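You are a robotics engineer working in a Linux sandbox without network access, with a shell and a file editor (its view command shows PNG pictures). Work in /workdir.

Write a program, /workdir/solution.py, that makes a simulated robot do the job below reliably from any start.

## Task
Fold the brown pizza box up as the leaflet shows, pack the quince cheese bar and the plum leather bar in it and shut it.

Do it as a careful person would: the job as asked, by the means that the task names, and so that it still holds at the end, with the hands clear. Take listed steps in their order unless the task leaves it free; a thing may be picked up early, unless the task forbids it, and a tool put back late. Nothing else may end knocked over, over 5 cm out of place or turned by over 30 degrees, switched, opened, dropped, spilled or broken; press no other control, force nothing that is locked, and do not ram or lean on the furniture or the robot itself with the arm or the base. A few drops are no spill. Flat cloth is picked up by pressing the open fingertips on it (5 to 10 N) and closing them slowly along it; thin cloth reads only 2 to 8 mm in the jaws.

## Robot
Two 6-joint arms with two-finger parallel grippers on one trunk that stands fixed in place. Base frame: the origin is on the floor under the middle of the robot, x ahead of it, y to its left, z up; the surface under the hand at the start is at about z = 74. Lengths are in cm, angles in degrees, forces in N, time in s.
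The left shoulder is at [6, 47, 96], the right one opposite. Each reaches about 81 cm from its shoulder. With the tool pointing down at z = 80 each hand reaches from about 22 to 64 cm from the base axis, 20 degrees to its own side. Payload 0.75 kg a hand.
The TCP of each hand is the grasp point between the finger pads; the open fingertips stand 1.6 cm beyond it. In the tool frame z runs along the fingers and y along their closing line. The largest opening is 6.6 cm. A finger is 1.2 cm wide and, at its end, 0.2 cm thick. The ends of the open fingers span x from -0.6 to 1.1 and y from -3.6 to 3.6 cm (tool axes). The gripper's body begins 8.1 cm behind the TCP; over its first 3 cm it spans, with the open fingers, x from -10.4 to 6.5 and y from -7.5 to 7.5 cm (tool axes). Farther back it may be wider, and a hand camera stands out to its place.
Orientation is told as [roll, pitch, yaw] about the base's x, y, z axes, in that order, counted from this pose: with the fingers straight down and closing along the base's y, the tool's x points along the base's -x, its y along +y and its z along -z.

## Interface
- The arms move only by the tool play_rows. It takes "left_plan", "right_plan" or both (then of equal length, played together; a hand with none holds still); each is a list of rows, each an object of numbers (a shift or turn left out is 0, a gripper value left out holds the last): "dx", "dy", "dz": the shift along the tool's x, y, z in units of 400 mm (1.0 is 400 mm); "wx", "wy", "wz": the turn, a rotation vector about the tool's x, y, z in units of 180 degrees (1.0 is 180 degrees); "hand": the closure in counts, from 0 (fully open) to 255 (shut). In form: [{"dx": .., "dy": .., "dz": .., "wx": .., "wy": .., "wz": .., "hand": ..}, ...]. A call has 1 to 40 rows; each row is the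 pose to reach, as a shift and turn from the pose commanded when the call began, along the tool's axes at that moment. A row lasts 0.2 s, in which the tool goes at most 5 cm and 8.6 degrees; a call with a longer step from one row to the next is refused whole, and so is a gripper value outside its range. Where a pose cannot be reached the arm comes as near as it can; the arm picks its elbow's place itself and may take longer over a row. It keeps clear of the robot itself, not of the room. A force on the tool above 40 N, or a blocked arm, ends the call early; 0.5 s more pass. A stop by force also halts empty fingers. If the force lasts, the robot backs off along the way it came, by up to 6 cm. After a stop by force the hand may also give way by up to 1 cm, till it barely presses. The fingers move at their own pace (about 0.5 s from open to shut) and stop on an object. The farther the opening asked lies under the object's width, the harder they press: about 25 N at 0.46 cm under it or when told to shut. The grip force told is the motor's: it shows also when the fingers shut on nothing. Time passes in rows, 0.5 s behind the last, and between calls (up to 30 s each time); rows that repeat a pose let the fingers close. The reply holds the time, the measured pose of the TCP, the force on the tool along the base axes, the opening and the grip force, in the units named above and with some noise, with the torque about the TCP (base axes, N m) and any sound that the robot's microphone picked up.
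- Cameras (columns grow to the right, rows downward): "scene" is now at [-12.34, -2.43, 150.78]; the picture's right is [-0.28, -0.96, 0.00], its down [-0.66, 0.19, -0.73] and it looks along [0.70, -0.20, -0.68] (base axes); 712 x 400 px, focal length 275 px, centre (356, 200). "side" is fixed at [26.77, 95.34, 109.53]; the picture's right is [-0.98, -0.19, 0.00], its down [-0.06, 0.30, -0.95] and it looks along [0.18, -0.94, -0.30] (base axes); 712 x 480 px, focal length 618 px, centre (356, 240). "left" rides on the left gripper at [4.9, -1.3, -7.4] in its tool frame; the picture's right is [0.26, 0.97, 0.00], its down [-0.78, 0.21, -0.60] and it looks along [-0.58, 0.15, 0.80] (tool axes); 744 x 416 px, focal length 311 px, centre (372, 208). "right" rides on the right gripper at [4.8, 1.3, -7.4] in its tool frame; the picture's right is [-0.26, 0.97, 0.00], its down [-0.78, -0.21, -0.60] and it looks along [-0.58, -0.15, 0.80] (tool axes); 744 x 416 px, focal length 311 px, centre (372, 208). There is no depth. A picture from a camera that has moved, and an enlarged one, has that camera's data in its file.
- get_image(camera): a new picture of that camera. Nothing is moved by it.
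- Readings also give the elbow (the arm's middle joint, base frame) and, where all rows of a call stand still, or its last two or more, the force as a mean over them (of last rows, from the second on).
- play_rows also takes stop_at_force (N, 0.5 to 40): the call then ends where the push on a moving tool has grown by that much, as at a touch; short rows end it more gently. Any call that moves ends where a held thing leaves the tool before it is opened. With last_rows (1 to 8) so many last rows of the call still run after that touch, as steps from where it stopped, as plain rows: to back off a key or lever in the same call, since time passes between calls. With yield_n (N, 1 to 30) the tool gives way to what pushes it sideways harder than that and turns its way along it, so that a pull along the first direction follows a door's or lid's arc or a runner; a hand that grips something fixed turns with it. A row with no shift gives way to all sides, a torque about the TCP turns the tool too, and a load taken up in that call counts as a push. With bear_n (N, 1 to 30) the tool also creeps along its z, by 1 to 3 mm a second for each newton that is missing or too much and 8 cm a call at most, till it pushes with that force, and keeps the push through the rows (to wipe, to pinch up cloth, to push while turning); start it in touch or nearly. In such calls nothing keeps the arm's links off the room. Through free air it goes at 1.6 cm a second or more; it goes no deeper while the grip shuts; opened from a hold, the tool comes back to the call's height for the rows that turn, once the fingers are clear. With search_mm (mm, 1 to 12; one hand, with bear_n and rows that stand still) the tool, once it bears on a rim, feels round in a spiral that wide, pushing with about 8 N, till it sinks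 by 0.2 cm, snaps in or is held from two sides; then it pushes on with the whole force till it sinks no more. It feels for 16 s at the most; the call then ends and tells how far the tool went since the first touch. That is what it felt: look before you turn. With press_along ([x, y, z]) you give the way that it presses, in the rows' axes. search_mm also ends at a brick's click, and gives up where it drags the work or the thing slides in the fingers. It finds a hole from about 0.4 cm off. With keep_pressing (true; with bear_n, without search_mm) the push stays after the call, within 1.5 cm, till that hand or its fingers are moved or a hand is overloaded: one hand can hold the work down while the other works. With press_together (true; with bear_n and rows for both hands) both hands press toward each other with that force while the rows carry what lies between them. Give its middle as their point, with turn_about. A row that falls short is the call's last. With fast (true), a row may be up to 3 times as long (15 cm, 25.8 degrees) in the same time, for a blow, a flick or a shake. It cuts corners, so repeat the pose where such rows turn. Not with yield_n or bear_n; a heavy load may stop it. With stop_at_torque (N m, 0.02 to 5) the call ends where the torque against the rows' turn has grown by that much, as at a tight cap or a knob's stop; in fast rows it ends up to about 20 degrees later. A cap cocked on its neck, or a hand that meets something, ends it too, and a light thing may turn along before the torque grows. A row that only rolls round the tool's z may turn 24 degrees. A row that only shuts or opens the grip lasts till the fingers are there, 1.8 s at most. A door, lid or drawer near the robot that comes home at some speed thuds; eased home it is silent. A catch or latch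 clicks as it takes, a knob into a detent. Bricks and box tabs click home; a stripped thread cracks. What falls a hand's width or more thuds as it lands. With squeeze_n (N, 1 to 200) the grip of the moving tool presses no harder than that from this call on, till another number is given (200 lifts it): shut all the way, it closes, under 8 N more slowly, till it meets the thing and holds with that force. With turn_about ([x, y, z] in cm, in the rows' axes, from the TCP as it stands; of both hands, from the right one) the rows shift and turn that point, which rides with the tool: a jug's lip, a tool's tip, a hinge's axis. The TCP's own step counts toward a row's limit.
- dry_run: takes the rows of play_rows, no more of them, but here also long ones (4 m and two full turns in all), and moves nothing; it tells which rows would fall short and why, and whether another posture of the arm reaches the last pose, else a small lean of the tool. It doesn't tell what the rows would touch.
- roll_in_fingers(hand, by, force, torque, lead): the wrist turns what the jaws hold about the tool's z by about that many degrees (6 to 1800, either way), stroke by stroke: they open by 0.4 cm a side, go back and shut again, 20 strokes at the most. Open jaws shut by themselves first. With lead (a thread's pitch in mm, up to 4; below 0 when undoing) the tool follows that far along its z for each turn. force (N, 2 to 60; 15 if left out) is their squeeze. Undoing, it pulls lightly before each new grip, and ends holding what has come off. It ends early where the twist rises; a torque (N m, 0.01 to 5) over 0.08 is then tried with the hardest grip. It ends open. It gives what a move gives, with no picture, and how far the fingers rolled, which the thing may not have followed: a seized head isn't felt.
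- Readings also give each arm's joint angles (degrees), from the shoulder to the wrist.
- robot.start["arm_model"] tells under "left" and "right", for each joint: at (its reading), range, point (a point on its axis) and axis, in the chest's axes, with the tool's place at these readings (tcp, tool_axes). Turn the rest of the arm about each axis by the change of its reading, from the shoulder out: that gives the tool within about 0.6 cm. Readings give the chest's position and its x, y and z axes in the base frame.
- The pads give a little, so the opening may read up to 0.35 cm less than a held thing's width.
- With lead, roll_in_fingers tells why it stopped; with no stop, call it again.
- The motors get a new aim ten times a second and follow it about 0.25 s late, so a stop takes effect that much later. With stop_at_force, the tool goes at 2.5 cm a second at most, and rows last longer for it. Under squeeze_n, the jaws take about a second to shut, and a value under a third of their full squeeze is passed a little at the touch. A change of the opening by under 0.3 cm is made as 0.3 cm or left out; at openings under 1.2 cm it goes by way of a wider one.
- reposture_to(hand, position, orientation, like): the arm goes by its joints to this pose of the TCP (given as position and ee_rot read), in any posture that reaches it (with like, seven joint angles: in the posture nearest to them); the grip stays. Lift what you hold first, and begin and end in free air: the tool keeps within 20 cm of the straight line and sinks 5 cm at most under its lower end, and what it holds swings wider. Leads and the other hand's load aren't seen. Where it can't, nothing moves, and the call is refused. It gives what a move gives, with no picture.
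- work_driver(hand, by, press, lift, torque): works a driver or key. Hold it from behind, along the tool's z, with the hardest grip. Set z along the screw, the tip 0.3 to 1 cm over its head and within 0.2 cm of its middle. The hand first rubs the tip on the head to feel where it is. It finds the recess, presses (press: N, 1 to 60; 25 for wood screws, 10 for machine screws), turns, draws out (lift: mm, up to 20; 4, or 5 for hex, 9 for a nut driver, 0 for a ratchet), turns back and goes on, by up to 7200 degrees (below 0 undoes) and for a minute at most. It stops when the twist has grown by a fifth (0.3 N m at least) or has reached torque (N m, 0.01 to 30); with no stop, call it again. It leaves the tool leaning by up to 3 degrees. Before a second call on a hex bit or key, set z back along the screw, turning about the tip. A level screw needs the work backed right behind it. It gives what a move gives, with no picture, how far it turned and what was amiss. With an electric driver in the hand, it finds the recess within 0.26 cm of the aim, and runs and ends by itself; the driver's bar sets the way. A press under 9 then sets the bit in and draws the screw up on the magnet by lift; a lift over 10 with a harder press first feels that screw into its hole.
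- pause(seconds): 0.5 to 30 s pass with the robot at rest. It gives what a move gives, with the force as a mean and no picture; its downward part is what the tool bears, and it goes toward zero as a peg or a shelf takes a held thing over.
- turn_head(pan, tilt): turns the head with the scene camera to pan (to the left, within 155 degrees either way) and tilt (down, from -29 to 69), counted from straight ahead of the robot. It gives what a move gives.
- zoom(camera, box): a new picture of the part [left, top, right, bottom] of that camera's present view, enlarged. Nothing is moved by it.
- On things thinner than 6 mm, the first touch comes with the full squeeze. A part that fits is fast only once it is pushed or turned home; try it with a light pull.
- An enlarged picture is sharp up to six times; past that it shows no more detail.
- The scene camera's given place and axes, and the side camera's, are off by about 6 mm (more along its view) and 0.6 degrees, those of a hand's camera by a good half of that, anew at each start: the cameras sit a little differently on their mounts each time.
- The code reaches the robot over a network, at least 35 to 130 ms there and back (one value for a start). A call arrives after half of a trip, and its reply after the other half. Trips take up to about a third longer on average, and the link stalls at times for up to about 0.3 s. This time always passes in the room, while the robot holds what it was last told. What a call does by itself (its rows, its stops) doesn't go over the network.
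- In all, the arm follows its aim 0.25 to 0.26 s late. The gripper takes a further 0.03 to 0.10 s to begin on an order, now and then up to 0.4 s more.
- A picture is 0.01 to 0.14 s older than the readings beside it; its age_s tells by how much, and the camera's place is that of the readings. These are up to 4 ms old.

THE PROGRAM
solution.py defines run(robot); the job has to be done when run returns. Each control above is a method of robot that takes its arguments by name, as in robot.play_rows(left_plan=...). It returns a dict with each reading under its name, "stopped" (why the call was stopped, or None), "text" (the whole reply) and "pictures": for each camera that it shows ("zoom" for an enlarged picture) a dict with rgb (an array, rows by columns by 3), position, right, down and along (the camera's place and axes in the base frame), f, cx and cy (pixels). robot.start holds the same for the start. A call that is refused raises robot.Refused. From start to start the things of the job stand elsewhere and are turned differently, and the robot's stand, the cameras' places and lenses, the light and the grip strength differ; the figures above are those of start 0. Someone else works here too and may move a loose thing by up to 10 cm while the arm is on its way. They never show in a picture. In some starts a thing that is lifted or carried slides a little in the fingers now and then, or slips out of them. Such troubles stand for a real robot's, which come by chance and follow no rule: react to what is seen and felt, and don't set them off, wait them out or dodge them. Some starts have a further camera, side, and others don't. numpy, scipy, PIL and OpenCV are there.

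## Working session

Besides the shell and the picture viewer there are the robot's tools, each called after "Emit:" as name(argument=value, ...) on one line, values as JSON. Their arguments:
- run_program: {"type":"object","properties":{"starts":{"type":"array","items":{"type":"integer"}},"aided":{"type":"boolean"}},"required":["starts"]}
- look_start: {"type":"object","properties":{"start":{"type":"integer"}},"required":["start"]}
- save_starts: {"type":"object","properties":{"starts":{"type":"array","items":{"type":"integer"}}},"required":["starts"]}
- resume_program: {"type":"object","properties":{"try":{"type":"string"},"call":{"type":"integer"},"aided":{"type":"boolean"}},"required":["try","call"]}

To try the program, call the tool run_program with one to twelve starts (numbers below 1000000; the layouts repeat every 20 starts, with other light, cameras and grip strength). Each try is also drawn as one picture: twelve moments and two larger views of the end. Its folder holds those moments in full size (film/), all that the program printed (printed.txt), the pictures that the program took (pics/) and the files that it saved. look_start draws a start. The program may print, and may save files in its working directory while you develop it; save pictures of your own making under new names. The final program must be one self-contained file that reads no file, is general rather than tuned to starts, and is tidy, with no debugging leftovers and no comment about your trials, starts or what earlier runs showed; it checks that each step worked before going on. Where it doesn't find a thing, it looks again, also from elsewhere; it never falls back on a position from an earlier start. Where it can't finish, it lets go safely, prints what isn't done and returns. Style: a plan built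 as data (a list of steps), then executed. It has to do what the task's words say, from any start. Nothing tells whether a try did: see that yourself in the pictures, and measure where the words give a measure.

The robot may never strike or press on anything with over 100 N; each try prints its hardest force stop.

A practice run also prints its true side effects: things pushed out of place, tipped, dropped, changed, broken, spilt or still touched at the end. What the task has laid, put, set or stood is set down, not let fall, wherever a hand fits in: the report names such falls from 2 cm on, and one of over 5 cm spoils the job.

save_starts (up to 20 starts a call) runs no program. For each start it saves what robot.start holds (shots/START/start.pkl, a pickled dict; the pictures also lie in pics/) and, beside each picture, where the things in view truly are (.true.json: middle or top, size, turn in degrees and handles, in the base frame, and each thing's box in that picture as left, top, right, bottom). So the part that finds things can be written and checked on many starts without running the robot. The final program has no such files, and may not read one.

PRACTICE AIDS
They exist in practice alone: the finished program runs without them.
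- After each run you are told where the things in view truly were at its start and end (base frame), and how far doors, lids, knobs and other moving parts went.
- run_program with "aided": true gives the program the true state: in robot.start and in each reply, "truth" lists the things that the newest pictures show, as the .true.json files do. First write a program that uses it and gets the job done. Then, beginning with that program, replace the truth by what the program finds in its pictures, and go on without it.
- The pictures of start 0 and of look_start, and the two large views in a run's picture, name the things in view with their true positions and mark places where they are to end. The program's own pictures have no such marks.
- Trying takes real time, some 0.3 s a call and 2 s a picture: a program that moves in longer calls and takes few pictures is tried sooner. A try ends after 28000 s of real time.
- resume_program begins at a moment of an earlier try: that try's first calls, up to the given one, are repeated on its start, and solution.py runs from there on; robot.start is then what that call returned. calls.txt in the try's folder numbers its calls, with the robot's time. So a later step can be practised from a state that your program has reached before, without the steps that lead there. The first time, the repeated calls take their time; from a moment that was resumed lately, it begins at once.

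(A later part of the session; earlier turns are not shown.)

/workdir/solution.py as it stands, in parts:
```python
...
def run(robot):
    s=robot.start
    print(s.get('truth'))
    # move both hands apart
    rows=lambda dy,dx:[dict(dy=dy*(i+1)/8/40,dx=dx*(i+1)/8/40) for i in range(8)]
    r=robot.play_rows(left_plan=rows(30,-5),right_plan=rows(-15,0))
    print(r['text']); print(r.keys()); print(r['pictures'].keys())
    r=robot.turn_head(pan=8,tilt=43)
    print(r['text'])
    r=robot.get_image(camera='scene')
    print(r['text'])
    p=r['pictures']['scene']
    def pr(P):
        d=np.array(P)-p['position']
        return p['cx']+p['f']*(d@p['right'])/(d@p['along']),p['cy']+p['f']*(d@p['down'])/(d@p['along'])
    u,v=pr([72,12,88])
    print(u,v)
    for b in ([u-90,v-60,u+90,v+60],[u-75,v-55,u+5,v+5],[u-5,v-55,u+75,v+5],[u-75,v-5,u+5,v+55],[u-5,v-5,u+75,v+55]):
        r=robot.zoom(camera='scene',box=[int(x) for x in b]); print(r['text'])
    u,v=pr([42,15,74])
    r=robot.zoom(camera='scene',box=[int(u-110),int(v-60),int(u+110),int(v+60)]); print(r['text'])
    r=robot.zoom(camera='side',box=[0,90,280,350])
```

View /workdir/tmp/a.png

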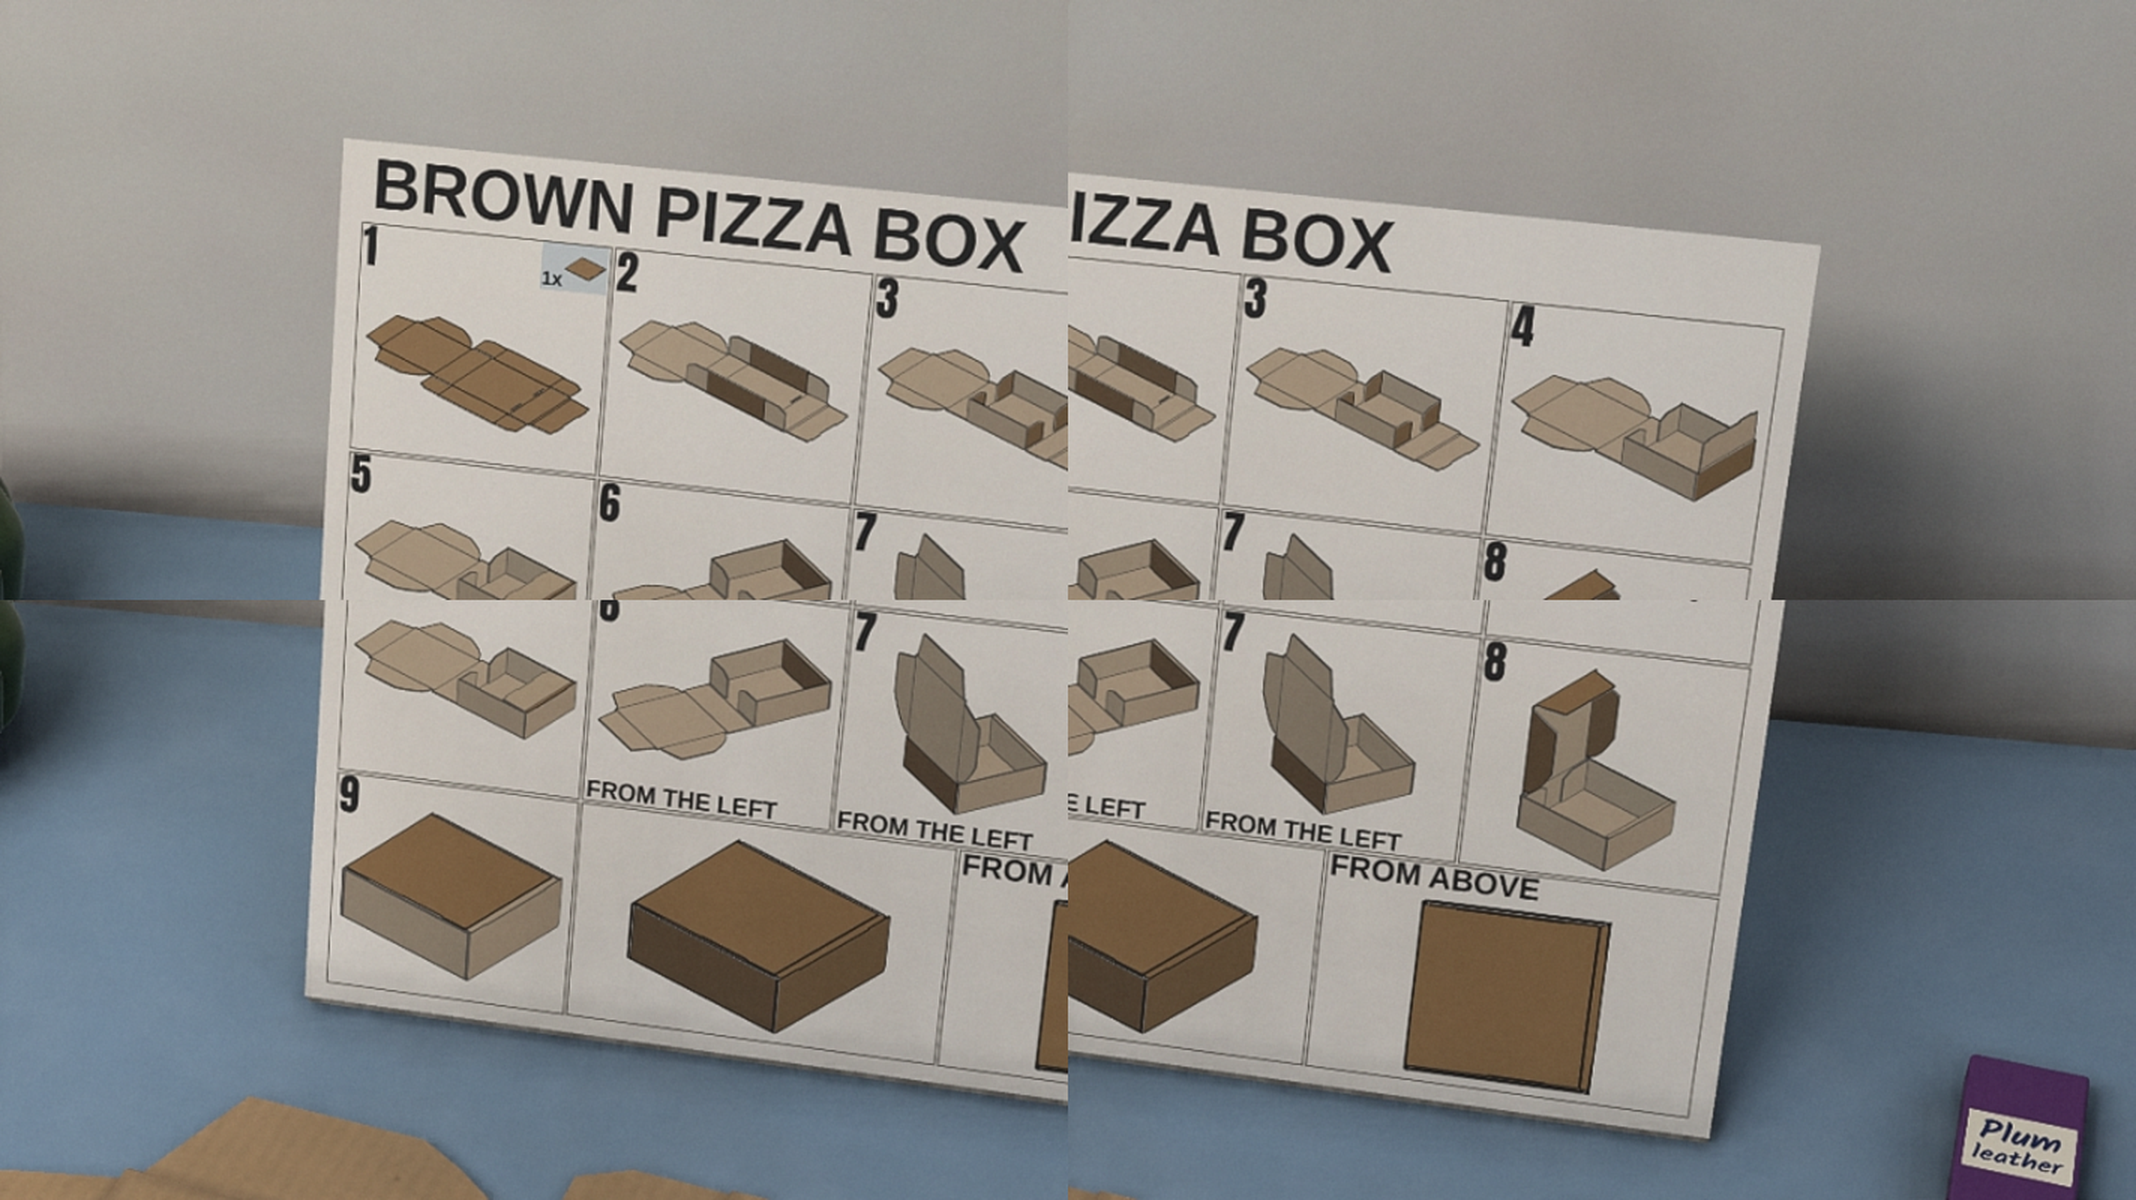

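View /workdir/runs/002_start0/pics/009_zoom.png

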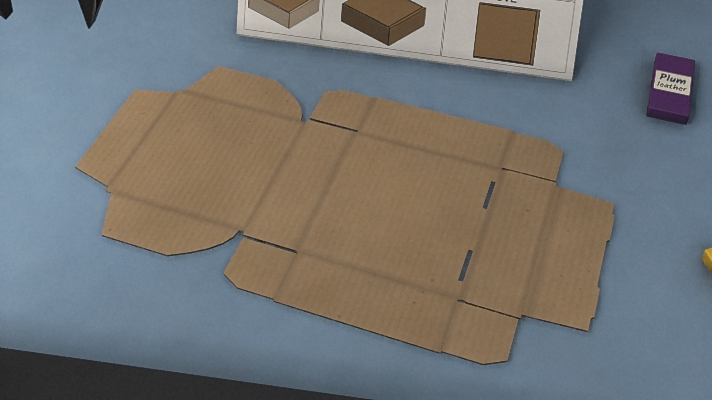

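View /workdir/runs/002_start0/film.png

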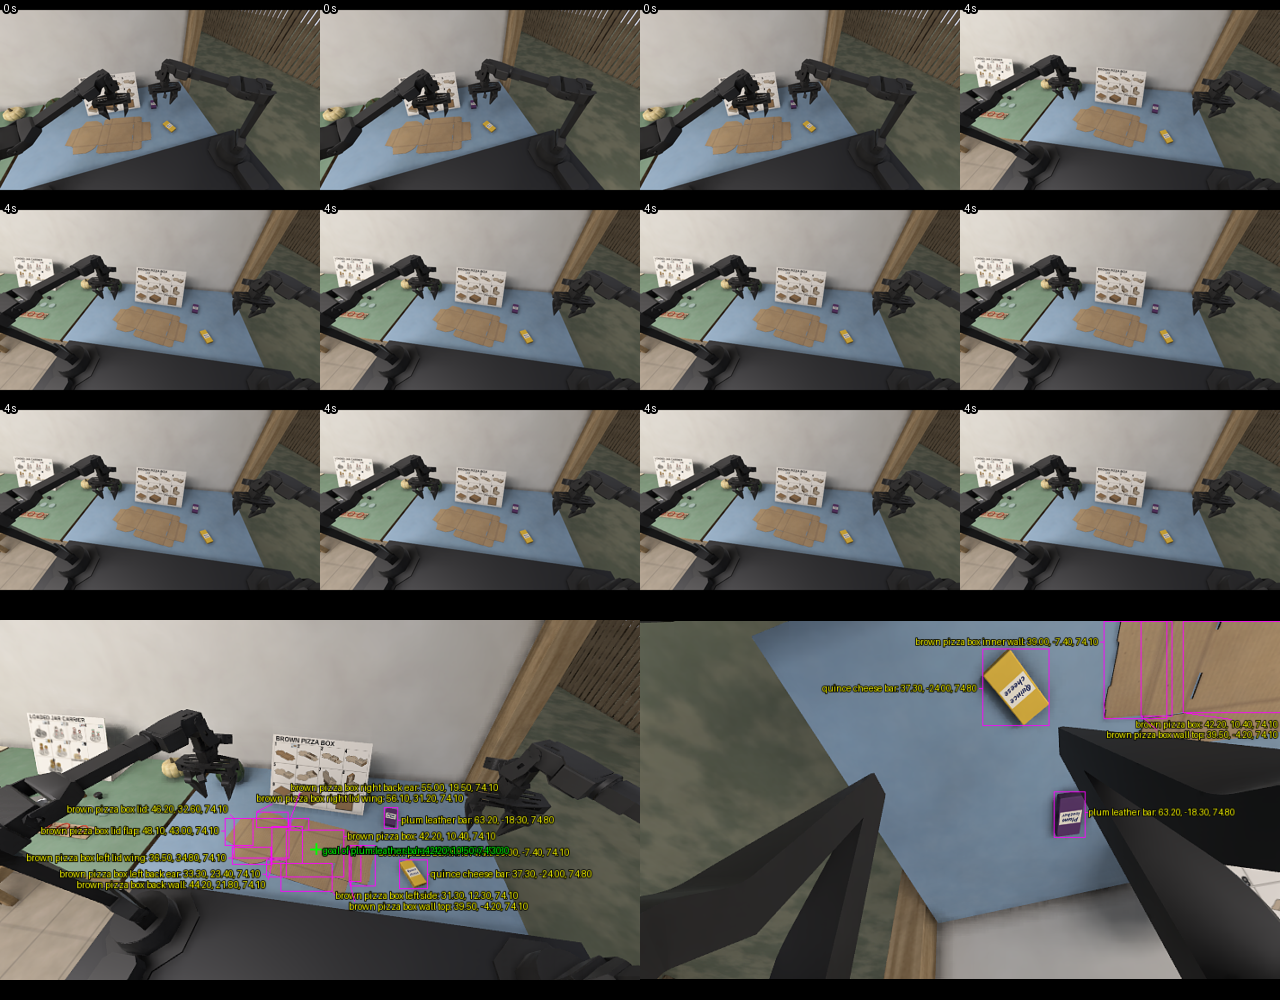

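```bash
cd /workdir; mkdir -p dev
cat > dev/lib0.py <<'E'
import numpy as np, json, time, cv2, pickle
from scipy.spatial.transform import Rotation as Rot, Slerp
np.set_printoptions(precision=2,suppress=True,linewidth=200)
R0=np.diag([-1.,1,-1])
A=lambda *a: np.array(a,float)
def Rof(e): return Rot.from_euler('xyz',e,degrees=True).as_matrix()@R0
def Eof(R): return Rot.from_matrix(R@R0.T).as_euler('xyz',degrees=True)
def rot(axis,deg):
    axis=np.array(axis,float); return Rot.from_rotvec(axis/np.linalg.norm(axis)*np.radians(deg)).as_matrix()
X,Y,Z=np.eye(3)
def proj(p,P):
    d=np.array(P,float)-p['position']
    return np.stack([p['cx']+p['f']*(d@p['right'])/(d@p['along']),p['cy']+p['f']*(d@p['down'])/(d@p['along'])],-1)
class Bot:
    def __init__(s,robot):
        s.r=robot; s.last=robot.start; s.cmd={}; s.n=0
        for h in ('left','right'): s.sync(h)
        s.pics=dict(robot.start.get('pictures',{}))
    def pose(s,h): return np.array(s.last[h+'_position']),Rof(s.last[h+'_ee_rot'])
    def sync(s,h): s.cmd[h]=s.pose(h)
    def call(s,name,**k):
        r=getattr(s.r,name)(**k); s.n+=1
        if 'left_position' in r: s.last=r
        if 'truth' in r: s.truth={t['name'].replace('brown pizza box ',''):t for t in r['truth']}
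        return r
    def rows(s,h,path):
        p0,Rr=s.cmd[h]; out=[]
        for p,R,g in path:
            d=Rr.T@(p-p0)/40; w=Rot.from_matrix(Rr.T@R).as_rotvec()/np.pi
            row=dict(dx=d[0],dy=d[1],dz=d[2],wx=w[0],wy=w[1],wz=w[2])
            if g is not None: row['hand']=g
            out.append({k:float(v) for k,v in row.items()})
        return out
    def play(s,paths,**k):
        n=max(len(p) for p in paths.values())
        paths={h:p+[p[-1]]*(n-len(p)) for h,p in paths.items()}
        for i in range(0,n,40):
            r=s.call('play_rows',**{h+'_plan':s.rows(h,p[i:i+40]) for h,p in paths.items()},**k)
            if r['stopped']:
                print('  STOP',r['stopped'])
                for h in paths: s.sync(h)
                return r
            for h,p in paths.items(): s.cmd[h]=p[i:i+40][-1][:2]
        return r
    def line(s,h,ways,step=4.,turn=8.,start=None):
        p0,Ra=start or s.cmd[h]; out=[]
        for w in ways:
            p=np.array(w[0],float); R=w[1] if len(w)>1 and w[1] is not None else Ra; g=w[2] if len(w)>2 else None
            rv=Rot.from_matrix(Ra.T@R).as_rotvec()
            n=int(max(1,np.ceil(np.linalg.norm(p-p0)/step),np.ceil(np.degrees(np.linalg.norm(rv))/turn)))
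            for i in range(1,n+1): out.append((p0+(p-p0)*i/n,Ra@Rot.from_rotvec(rv*i/n).as_matrix(),g))
            p0,Ra=p,R
        return out
    def go(s,h,*ways,step=4.,turn=8.,**k): return s.play({h:s.line(h,ways,step,turn)},**k)
    def go2(s,L,Rr,step=4.,turn=8.,**k): return s.play({'left':s.line('left',L,step,turn),'right':s.line('right',Rr,step,turn)},**k)
    def pic(s,c):
        p=s.call('get_image',camera=c)['pictures'][c]; s.pics[c]=p; return p
    def zoomat(s,c,P,half):
        p=s.pics[c]; u,v=proj(p,P); H,W=p['rgb'].shape[:2]
        hw=half*p['f']/((np.array(P)-p['position'])@p['along']); hh=hw*H/W
        u=np.clip(u,hw,W-hw); v=np.clip(v,hh,H-hh)
        r=s.call('zoom',camera=c,box=[int(u-hw),int(v-hh),int(u+hw),int(v+hh)])
        return r['pictures']['zoom']
    def show(s,tag,*hs):
        for h in hs:
            p,R=s.pose(h); cp,cR=s.cmd[h]
            print(f"[{s.n}] t={s.last['time_s']} {tag} {h[0]} p",p,'e',p-cp,'re',np.degrees(Rot.from_matrix(R@cR.T).as_rotvec()).round(1),'F',s.last[h+'_ft_force'],'op',s.last[h+'_opening'])
    def angles(s):
        ab=lambda n:''.join(w[0] for w in n.split()).upper()
        b=s.truth.get('brown pizza box')
        print('    ',' '.join(f"{ab(n)}={t['now']:.0f}" for n,t in sorted(s.truth.items()) if 'now' in t), b and (b['centre'],b['yaw'],b['tilt']))
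E
cat > dev/mk.sh <<'E'
cd /workdir; cat dev/lib0.py dev/$1.py > solution.py; python3 -m py_compile solution.py
E
cat > dev/e1.py <<'E'
def run(robot):
    b=Bot(robot)
    b.go2([((35,35,107),R0)],[((30,-5,105),R0)])
    b.show('a','left','right')
    # camera straight down over the blank
    Rc=rot(Y,35)@R0
    b.go('left',((38,40,100),R0))
    b.go('right',((38,0,100),Rc));b.show('b','right'); p=b.pic('right')
    for P in ((40,-3,74),(42,10,74),(44,22,74)):
        b.zoomat('right',P,16)
    b.go('right',((35,-25,105),R0))
    b.go('left',((42,30,100),Rc));b.show('b','left'); p=b.pic('left')
    for P in ((44,22,74),(47,36,74)):
        b.zoomat('left',P,16)
    # gripper seen from side
    for e,g in (((0,0,0),0),((0,0,90),0),((0,0,90),255),((0,0,-90),255),((0,0,0),255)):
        b.go('left',((38,40,88),Rof(e),g),((38,40,88),Rof(e),g),((38,40,88),Rof(e),g));b.show('c','left')
        b.zoomat('side',(38,40,95),18)
    b.zoomat('side',(38,40,90),6)
    b.go('left',((38,40,88),Rof((0,0,90)),150))
    b.zoomat('side',(38,40,90),6)
    b.zoomat('side',(44,44,74),5)
    print(b.last['text'])
E
sh dev/mk.sh e1
```

```text
(no output)
```

Emit:
run_program(starts=[0], aided=true)

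```text
start 0: the program ran to its end; ended at 29 s after 26 calls; force stops 0; side effects: none; picture: runs/003_start0/film.png
truly, at the start (base frame, cm): brown pizza box middle [42.2, 10.4, 74.1], turned -10.0 degrees; quince cheese bar middle [37.3, -24.0, 74.8], turned -64.0 degrees; brown pizza box inside top [42.2, 10.5, 74.3], turned -10.0 degrees; plum leather bar middle [63.2, -18.3, 74.8], turned -99.0 degrees; brown pizza box left front ear middle [29.3, 1.3, 74.1], turned to -0.0 degrees (shut 90.0, open 0.0); brown pizza box left side middle [31.3, 12.3, 74.1], turned to -0.0 degrees (shut 90.0, open 0.0); brown pizza box inner wall middle [39.0, -7.4, 74.1], turned to -0.0 degrees (shut 90.0, open 0.0); brown pizza box front wall middle [40.1, -1.0, 74.1], turned to -0.0 degrees (shut 90.0, open 0.0); brown pizza box wall top middle [39.5, -4.2, 74.1], turned to -0.0 degrees (shut 90.0, open 0.0); brown pizza box left back ear middle [33.3, 23.4, 74.1], turned to 0.0 degrees (shut 90.0, open 0.0); brown pizza box back wall middle [44.2, 21.8, 74.1], turned to -0.0 degrees (shut 90.0, open 0.0); brown pizza box right front ear middle [51.0, -2.7, 74.1], turned to -0.0 degrees (shut 90.0, open 0.0); brown pizza box right side middle [53.1, 8.4, 74.1], turned to -0.0 degrees (shut 90.0, open 0.0); brown pizza box left lid wing middle [36.5, 34.8, 74.1], turned to 0.0 degrees (shut 90.0, open 0.0); brown pizza box right back ear middle [55.0, 19.5, 74.1], turned to 0.0 degrees (shut 90.0, open 0.0)
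truly, at the end (base frame, cm): brown pizza box middle [42.2, 10.4, 74.1], turned -10.0 degrees; quince cheese bar middle [37.3, -24.0, 74.8], turned -64.0 degrees; brown pizza box inside top [42.2, 10.5, 74.3], turned -10.0 degrees; plum leather bar middle [63.2, -18.3, 74.8], turned -99.0 degrees; brown pizza box left lid wing middle [36.5, 34.8, 74.1], turned to 0.0 degrees (shut 90.0, open 0.0); brown pizza box lid flap middle [48.1, 43.0, 74.1], turned to 0.0 degrees (shut 90.0, open 0.0); brown pizza box lid middle [46.2, 32.6, 74.1], turned to 0.0 degrees (shut 90.0, open 0.0); brown pizza box left back ear middle [33.3, 23.4, 74.1], turned to 0.0 degrees (shut 90.0, open 0.0); brown pizza box back wall middle [44.2, 21.8, 74.1], turned to -0.0 degrees (shut 90.0, open 0.0); brown pizza box right lid wing middle [56.1, 31.2, 74.1], turned to 0.0 degrees (shut 90.0, open 0.0); brown pizza box right back ear middle [55.0, 19.5, 74.1], turned to 0.0 degrees (shut 90.0, open 0.0); brown pizza box left side middle [31.3, 12.3, 74.1], turned to -0.0 degrees (shut 90.0, open 0.0); brown pizza box right side middle [53.1, 8.4, 74.1], turned to -0.0 degrees (shut 90.0, open 0.0); brown pizza box inner wall middle [39.0, -7.4, 74.1], turned to -0.0 degrees (shut 90.0, open 0.0); brown pizza box wall top middle [39.5, -4.2, 74.1], turned to -0.0 degrees (shut 90.0, open 0.0); brown pizza box left front ear middle [29.3, 1.3, 74.1], turned to -0.0 degrees (shut 90.0, open 0.0)
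truly, parts that move: brown pizza box left front ear turns from 90 (shut) to 0 (open) degrees: -0 at the start, -0 to -0 on the way, -0 at the end; brown pizza box left side turns from 90 (shut) to 0 (open) degrees: -0 at the start, -0 to -0 on the way, -0 at the end; brown pizza box inner wall turns from 90 (shut) to 0 (open) degrees: -0 at the start, -0 to -0 on the way, -0 at the end; brown pizza box front wall turns from 90 (shut) to 0 (open) degrees: -0 at the start, -0 to -0 on the way, -0 at the end; brown pizza box wall top turns from 90 (shut) to 0 (open) degrees: -0 at the start, -0 to -0 on the way, -0 at the end; brown pizza box left back ear turns from 90 (shut) to 0 (open) degrees: 0 at the start, 0 to 0 on the way, 0 at the end; brown pizza box back wall turns from 90 (shut) to 0 (open) degrees: -0 at the start, -0 to -0 on the way, -0 at the end; brown pizza box right front ear turns from 90 (shut) to 0 (open) degrees: -0 at the start, -0 to -0 on the way, -0 at the end
[1] t=2.2 a l p [ 34.95  34.82 106.83] e [-0.05 -0.18 -0.17] re [-0.3  0.7  0.1] F [9.7, -3.8, 4.3] op 6.6
[1] t=2.2 a r p [ 29.73  -5.14 104.9 ] e [-0.27 -0.14 -0.1 ] re [0.1 0.  0.2] F [-8.4, -14.5, -7.7] op 6.6
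[3] t=4.6 b r p [ 33.25  -2.95 103.05] e [-4.75 -2.95  3.05] re [  0.  -20.9   0.1] F [-1.1, -0.4, 2.1] op 6.6
[9] t=8.8 b l p [41.89 30.14 99.98] e [-0.11  0.14 -0.02] re [-0.8 -0.2  0.1] F [-14.7, 4.2, -3.4] op 6.6
[13] t=11.1 c l p [37.87 39.57 87.59] e [-0.13 -0.43 -0.41] re [-0.9  1.   0. ] F [10.6, -2.1, -1.8] op 6.6
[15] t=14.6 c l p [37.83 39.72 87.63] e [-0.17 -0.28 -0.37] re [-0.8  0.7 -0.4] F [4.2, -1.7, -3.4] op 6.6
[17] t=16.2 c l p [37.85 39.73 87.63] e [-0.15 -0.27 -0.37] re [-0.8  0.6 -0.2] F [10.2, -1.0, -1.7] op 0.0
[19] t=21.9 c l p [37.81 39.8  87.65] e [-0.19 -0.2  -0.35] re [-0.9  0.7  0.4] F [3.3, -0.6, -2.5] op 0.0
[21] t=25.4 c l p [37.8  39.79 87.66] e [-0.2  -0.21 -0.34] re [-0.8  0.6 -0.2] F [0.5, 0.4, -1.9] op 0.0
time_s: 28.6
left_position: [37.8, 39.79, 87.68]
left_ee_rot: [0.6, 0.8, 89.8]
left_ft_force: [4.3, -0.4, -1.9]
left_wrist_torque: [0.05, 0.0, -0.06]
left_opening: 2.7
left_finger_force: 0.1
left_joint angles: [12.2, 5.0, 0.0, 121.2, 1.2, 54.3, 101.2]
left_elbow: [14.39, 45.21, 125.4]
right_position: [28.79, -28.09, 106.29]
right_ee_rot: [0.1, -20.5, 0.0]
right_ft_force: [3.5, 2.2, 1.7]
right_wrist_torque: [-0.05, 0.1, -0.01]
right_opening: 6.6
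right_finger_force: 0.0
right_joint angles: [50.0, -21.3, 0.0, 113.5, -16.0, 74.9, 52.4]
right_elbow: [2.59, -51.11, 126.1]
left joints allow a turn about the tool's z of: [270.0, -70.0]
chest position: [0.01, -0.01, 96.01]
chest axes: [[1.0, 0.0, 0.0], [0.0, 1.0, 0.0], [0.0, 0.0, 1.0]]
head pan, tilt: [-16.2, 43.0]
```

```bash
cd /workdir; ls runs runs/*/pics | tail -50 | grep png
```

```text
006_zoom.png
007_zoom.png
008_zoom.png
009_zoom.png
010_zoom.png
000_left.png
000_right.png
000_scene.png
000_side.png
004_right.png
005_zoom.png
006_zoom.png
007_zoom.png
011_left.png
012_zoom.png
013_zoom.png
015_zoom.png
018_zoom.png
020_zoom.png
023_zoom.png
025_zoom.png
026_zoom.png
029_zoom.png
030_zoom.png
```

```bash
cd /workdir; cat > dev/mont.py <<'E'
import sys,glob
from PIL import Image, ImageDraw
# usage: mont.py out cols width files...
out,cols,w=sys.argv[1],int(sys.argv[2]),int(sys.argv[3])
fs=sys.argv[4:]
ims=[Image.open(f).convert('RGB') for f in fs]
ims=[i.resize((w,int(i.size[1]*w/i.size[0])),Image.LANCZOS) for i in ims]
h=max(i.size[1] for i in ims)
im=Image.new('RGB',(w*cols,h*((len(ims)+cols-1)//cols)))
for k,(i,f) in enumerate(zip(ims,fs)):
    ImageDraw.Draw(i).text((3,3),f.split('/')[-1][:-4],fill=(255,255,0))
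    im.paste(i,((k%cols)*w,(k//cols)*h))
im.save(out)
E
cd runs/003_start0/pics; python3 /workdir/dev/mont.py /workdir/tmp/a.png 2 744 00[4-7]*.png 01[1-3]*.png 030*.png;  python3 /workdir/dev/mont.py /workdir/tmp/b.png 2 712 015*.png 018*.png 020*.png 025*.png 026*.png 029*.png
```

```text
(no output)
```

View /workdir/tmp/a.png

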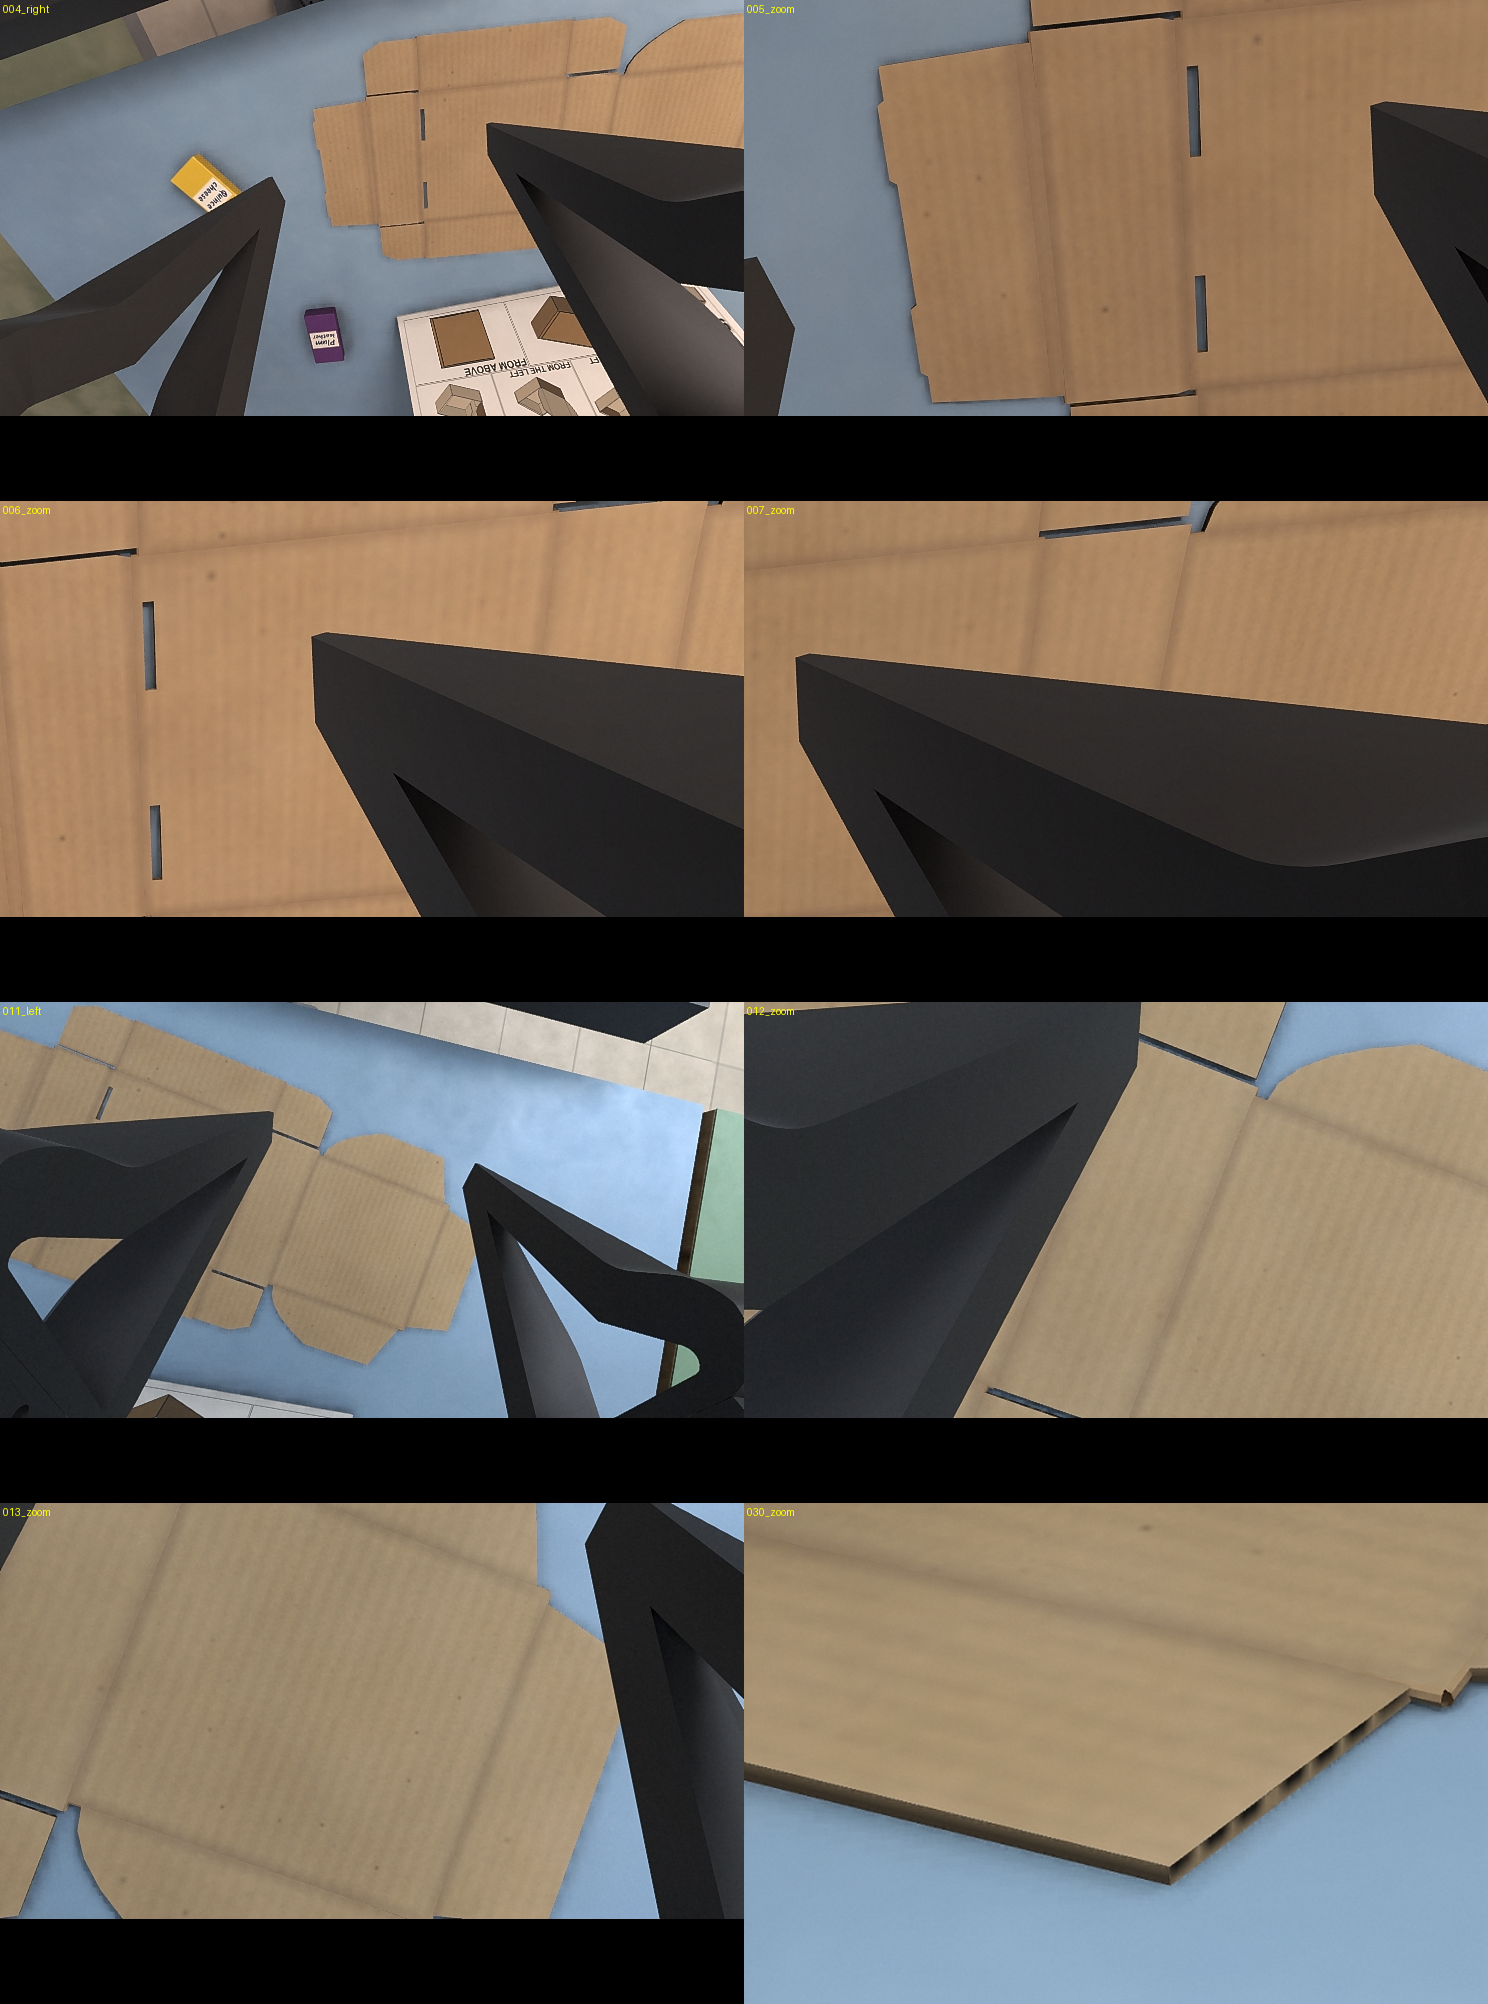

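View /workdir/tmp/b.png

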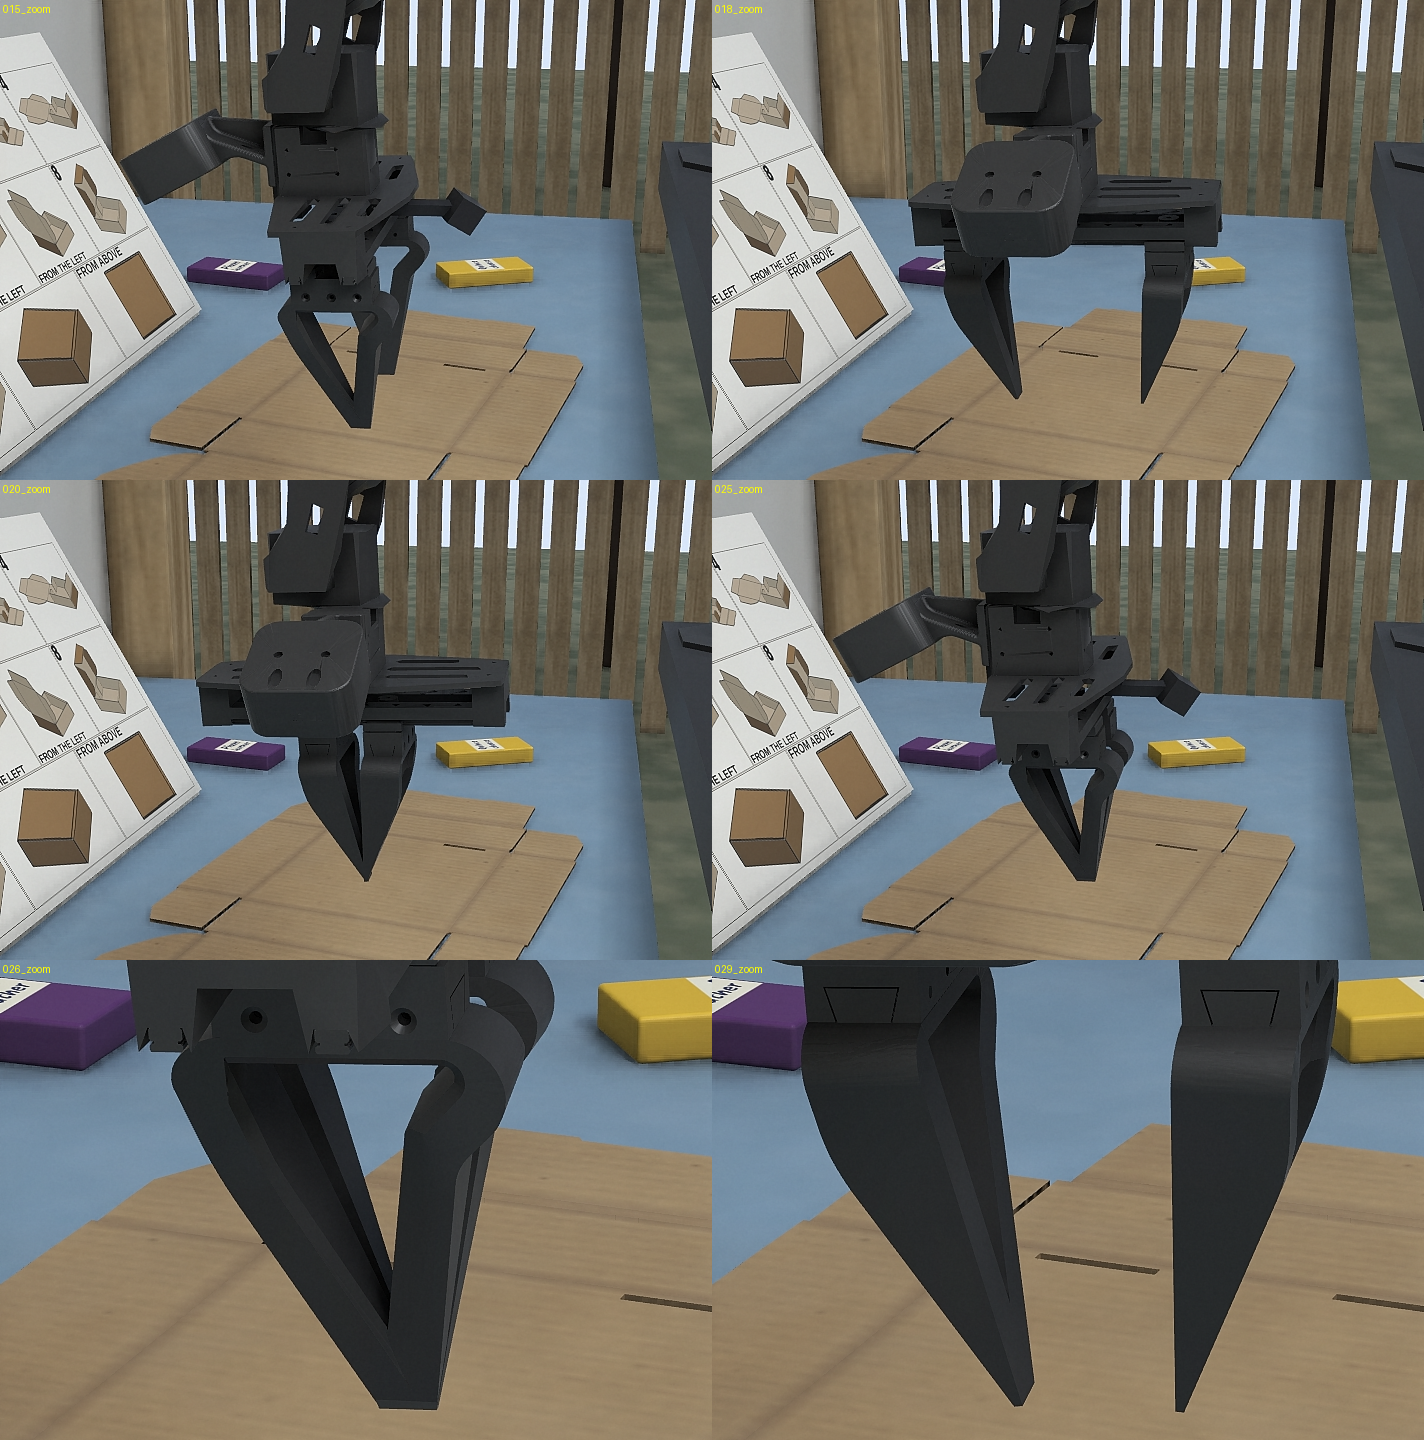

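```bash
cd /workdir; cat > dev/rect.py <<'E'
import json,cv2,numpy as np
def load(f):
    p={k:(np.array(v) if isinstance(v,list) else v) for k,v in json.load(open(f[:-4]+'.json')).items()}
    p['rgb']=cv2.imread(f)[:,:,::-1].copy(); return p
def proj(p,P):
    d=np.array(P,float)-p['position']
    return np.stack([p['cx']+p['f']*(d@p['right'])/(d@p['along']),p['cy']+p['f']*(d@p['down'])/(d@p['along'])],-1)
def rect(p,c,yaw,s=28,ur=(-17,17),vr=(-24,39),z=74.3):
    a=np.radians(yaw); U=np.array([np.cos(a),np.sin(a),0]); V=np.array([-np.sin(a),np.cos(a),0])
    vv,uu=np.meshgrid(np.arange(vr[1],vr[0],-1/s),np.arange(ur[1],ur[0],-1/s))
    P=np.array([c[0],c[1],z])+uu[...,None]*U+vv[...,None]*V
    q=proj(p,P).astype(np.float32)-0.5
    return cv2.remap(p['rgb'],q[...,0],q[...,1],cv2.INTER_CUBIC)
if __name__=='__main__':
    p=load('runs/002_start0/pics/009_zoom.png'); s=28
    im=rect(p,(42.2,10.4),-10.3,s)
    for v in range(-24,40,2):
        x=int((39-v)*s); cv2.line(im,(x,0),(x,10),(255,255,255),1); cv2.putText(im,str(v),(x-8,22),0,.4,(255,255,255))
        for u in range(-16,17,2): cv2.circle(im,(x,int((17-u)*s)),1,(255,0,0),-1)
    for u in range(-16,17,2): cv2.putText(im,str(u),(2,int((17-u)*s)+4),0,.4,(255,255,255))
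    cv2.imwrite('tmp/a.png',im[:,:,::-1])
E
python3 dev/rect.py; python3 - <<'E'
import json,glob,numpy as np
from collections import defaultdict
acc=defaultdict(list)
for i in range(20):
    T={}
    for f in glob.glob(f'shots/{i}/pics/*.true.json'):
        for t in json.load(open(f))['things']: T[t['name'].replace('brown pizza box ','')]=t
    c=np.array(T['brown pizza box']['centre'][:2])
    d=np.array(T['back wall']['centre'][:2])-np.array(T['inner wall']['centre'][:2]) if 'back wall' in T and 'inner wall' in T else None
    if d is None: continue
    V=d/np.linalg.norm(d); U=np.array([V[1],-V[0]])
    for n,t in T.items():
        if 'now' in t:
            for k in ('centre','pivot','handles'):
                if k in t:
                    q=np.array(t[k]).ravel()[:2]-c; acc[n,k].append((q@U,q@V))
for k in sorted(acc): print(k,np.mean(acc[k],0).round(2),np.std(acc[k],0).round(2),len(acc[k]))
E
```

```text
('back wall', 'centre') [-1.000e-02  1.158e+01] [0.04 0.03] 19
('back wall', 'pivot') [0.   8.65] [0.04 0.03] 19
('front wall', 'centre') [ -0.   -11.58] [0.05 0.04] 19
('front wall', 'pivot') [-0.01 -8.66] [0.04 0.05] 19
('inner wall', 'centre') [-1.000e-02 -1.802e+01] [0.04 0.04] 19
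('inner wall', 'handles') [-1.000e-02 -2.006e+01] [0.05 0.03] 19
('inner wall', 'pivot') [-1.000e-02 -1.514e+01] [0.04 0.04] 19
('left back ear', 'centre') [-11.05  11.26] [0.04 0.04] 18
('left back ear', 'handles') [-9.91 13.52] [0.03 0.05] 18
('left back ear', 'pivot') [-11.12   8.32] [0.04 0.05] 18
('left front ear', 'centre') [-11.05 -11.25] [0.04 0.04] 18
('left front ear', 'handles') [ -9.91 -13.51] [0.04 0.04] 18
('left front ear', 'pivot') [-11.14  -8.31] [0.04 0.04] 18
('left lid wing', 'centre') [-9.95 23.  ] [0.05 0.03] 11
('left lid wing', 'handles') [-11.9   24.38] [0.05 0.04] 11
('left lid wing', 'pivot') [-7.7  22.64] [0.04 0.05] 11
('left side', 'centre') [-1.107e+01 -1.000e-02] [0.03 0.04] 19
('left side', 'pivot') [-8.15  0.01] [0.04 0.04] 19
('lid', 'centre') [ 0.   22.63] [0.05 0.04] 18
('lid', 'pivot') [ 0.   14.48] [0.04 0.04] 18
('right back ear', 'centre') [11.05 11.26] [0.04 0.04] 19
('right back ear', 'handles') [10.62 13.51] [0.03 0.04] 19
('right back ear', 'pivot') [11.11  8.32] [0.03 0.02] 19
('right front ear', 'centre') [ 11.05 -11.27] [0.05 0.05] 17
('right front ear', 'handles') [ 10.61 -13.51] [0.05 0.05] 17
('right front ear', 'pivot') [11.12 -8.33] [0.04 0.04] 17
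('right lid wing', 'centre') [ 9.96 22.97] [0.02 0.03] 8
('right lid wing', 'handles') [11.91 24.39] [0.04 0.04] 8
('right lid wing', 'pivot') [ 7.71 22.64] [0.03 0.02] 8
('right side', 'centre') [1.106e+01 1.000e-02] [0.04 0.04] 19
('right side', 'pivot') [ 8.15 -0.01] [0.03 0.03] 19
('wall top', 'centre') [-1.000e-02 -1.481e+01] [0.05 0.03] 18
('wall top', 'pivot') [-1.000e-02 -1.446e+01] [0.04 0.03] 18
```

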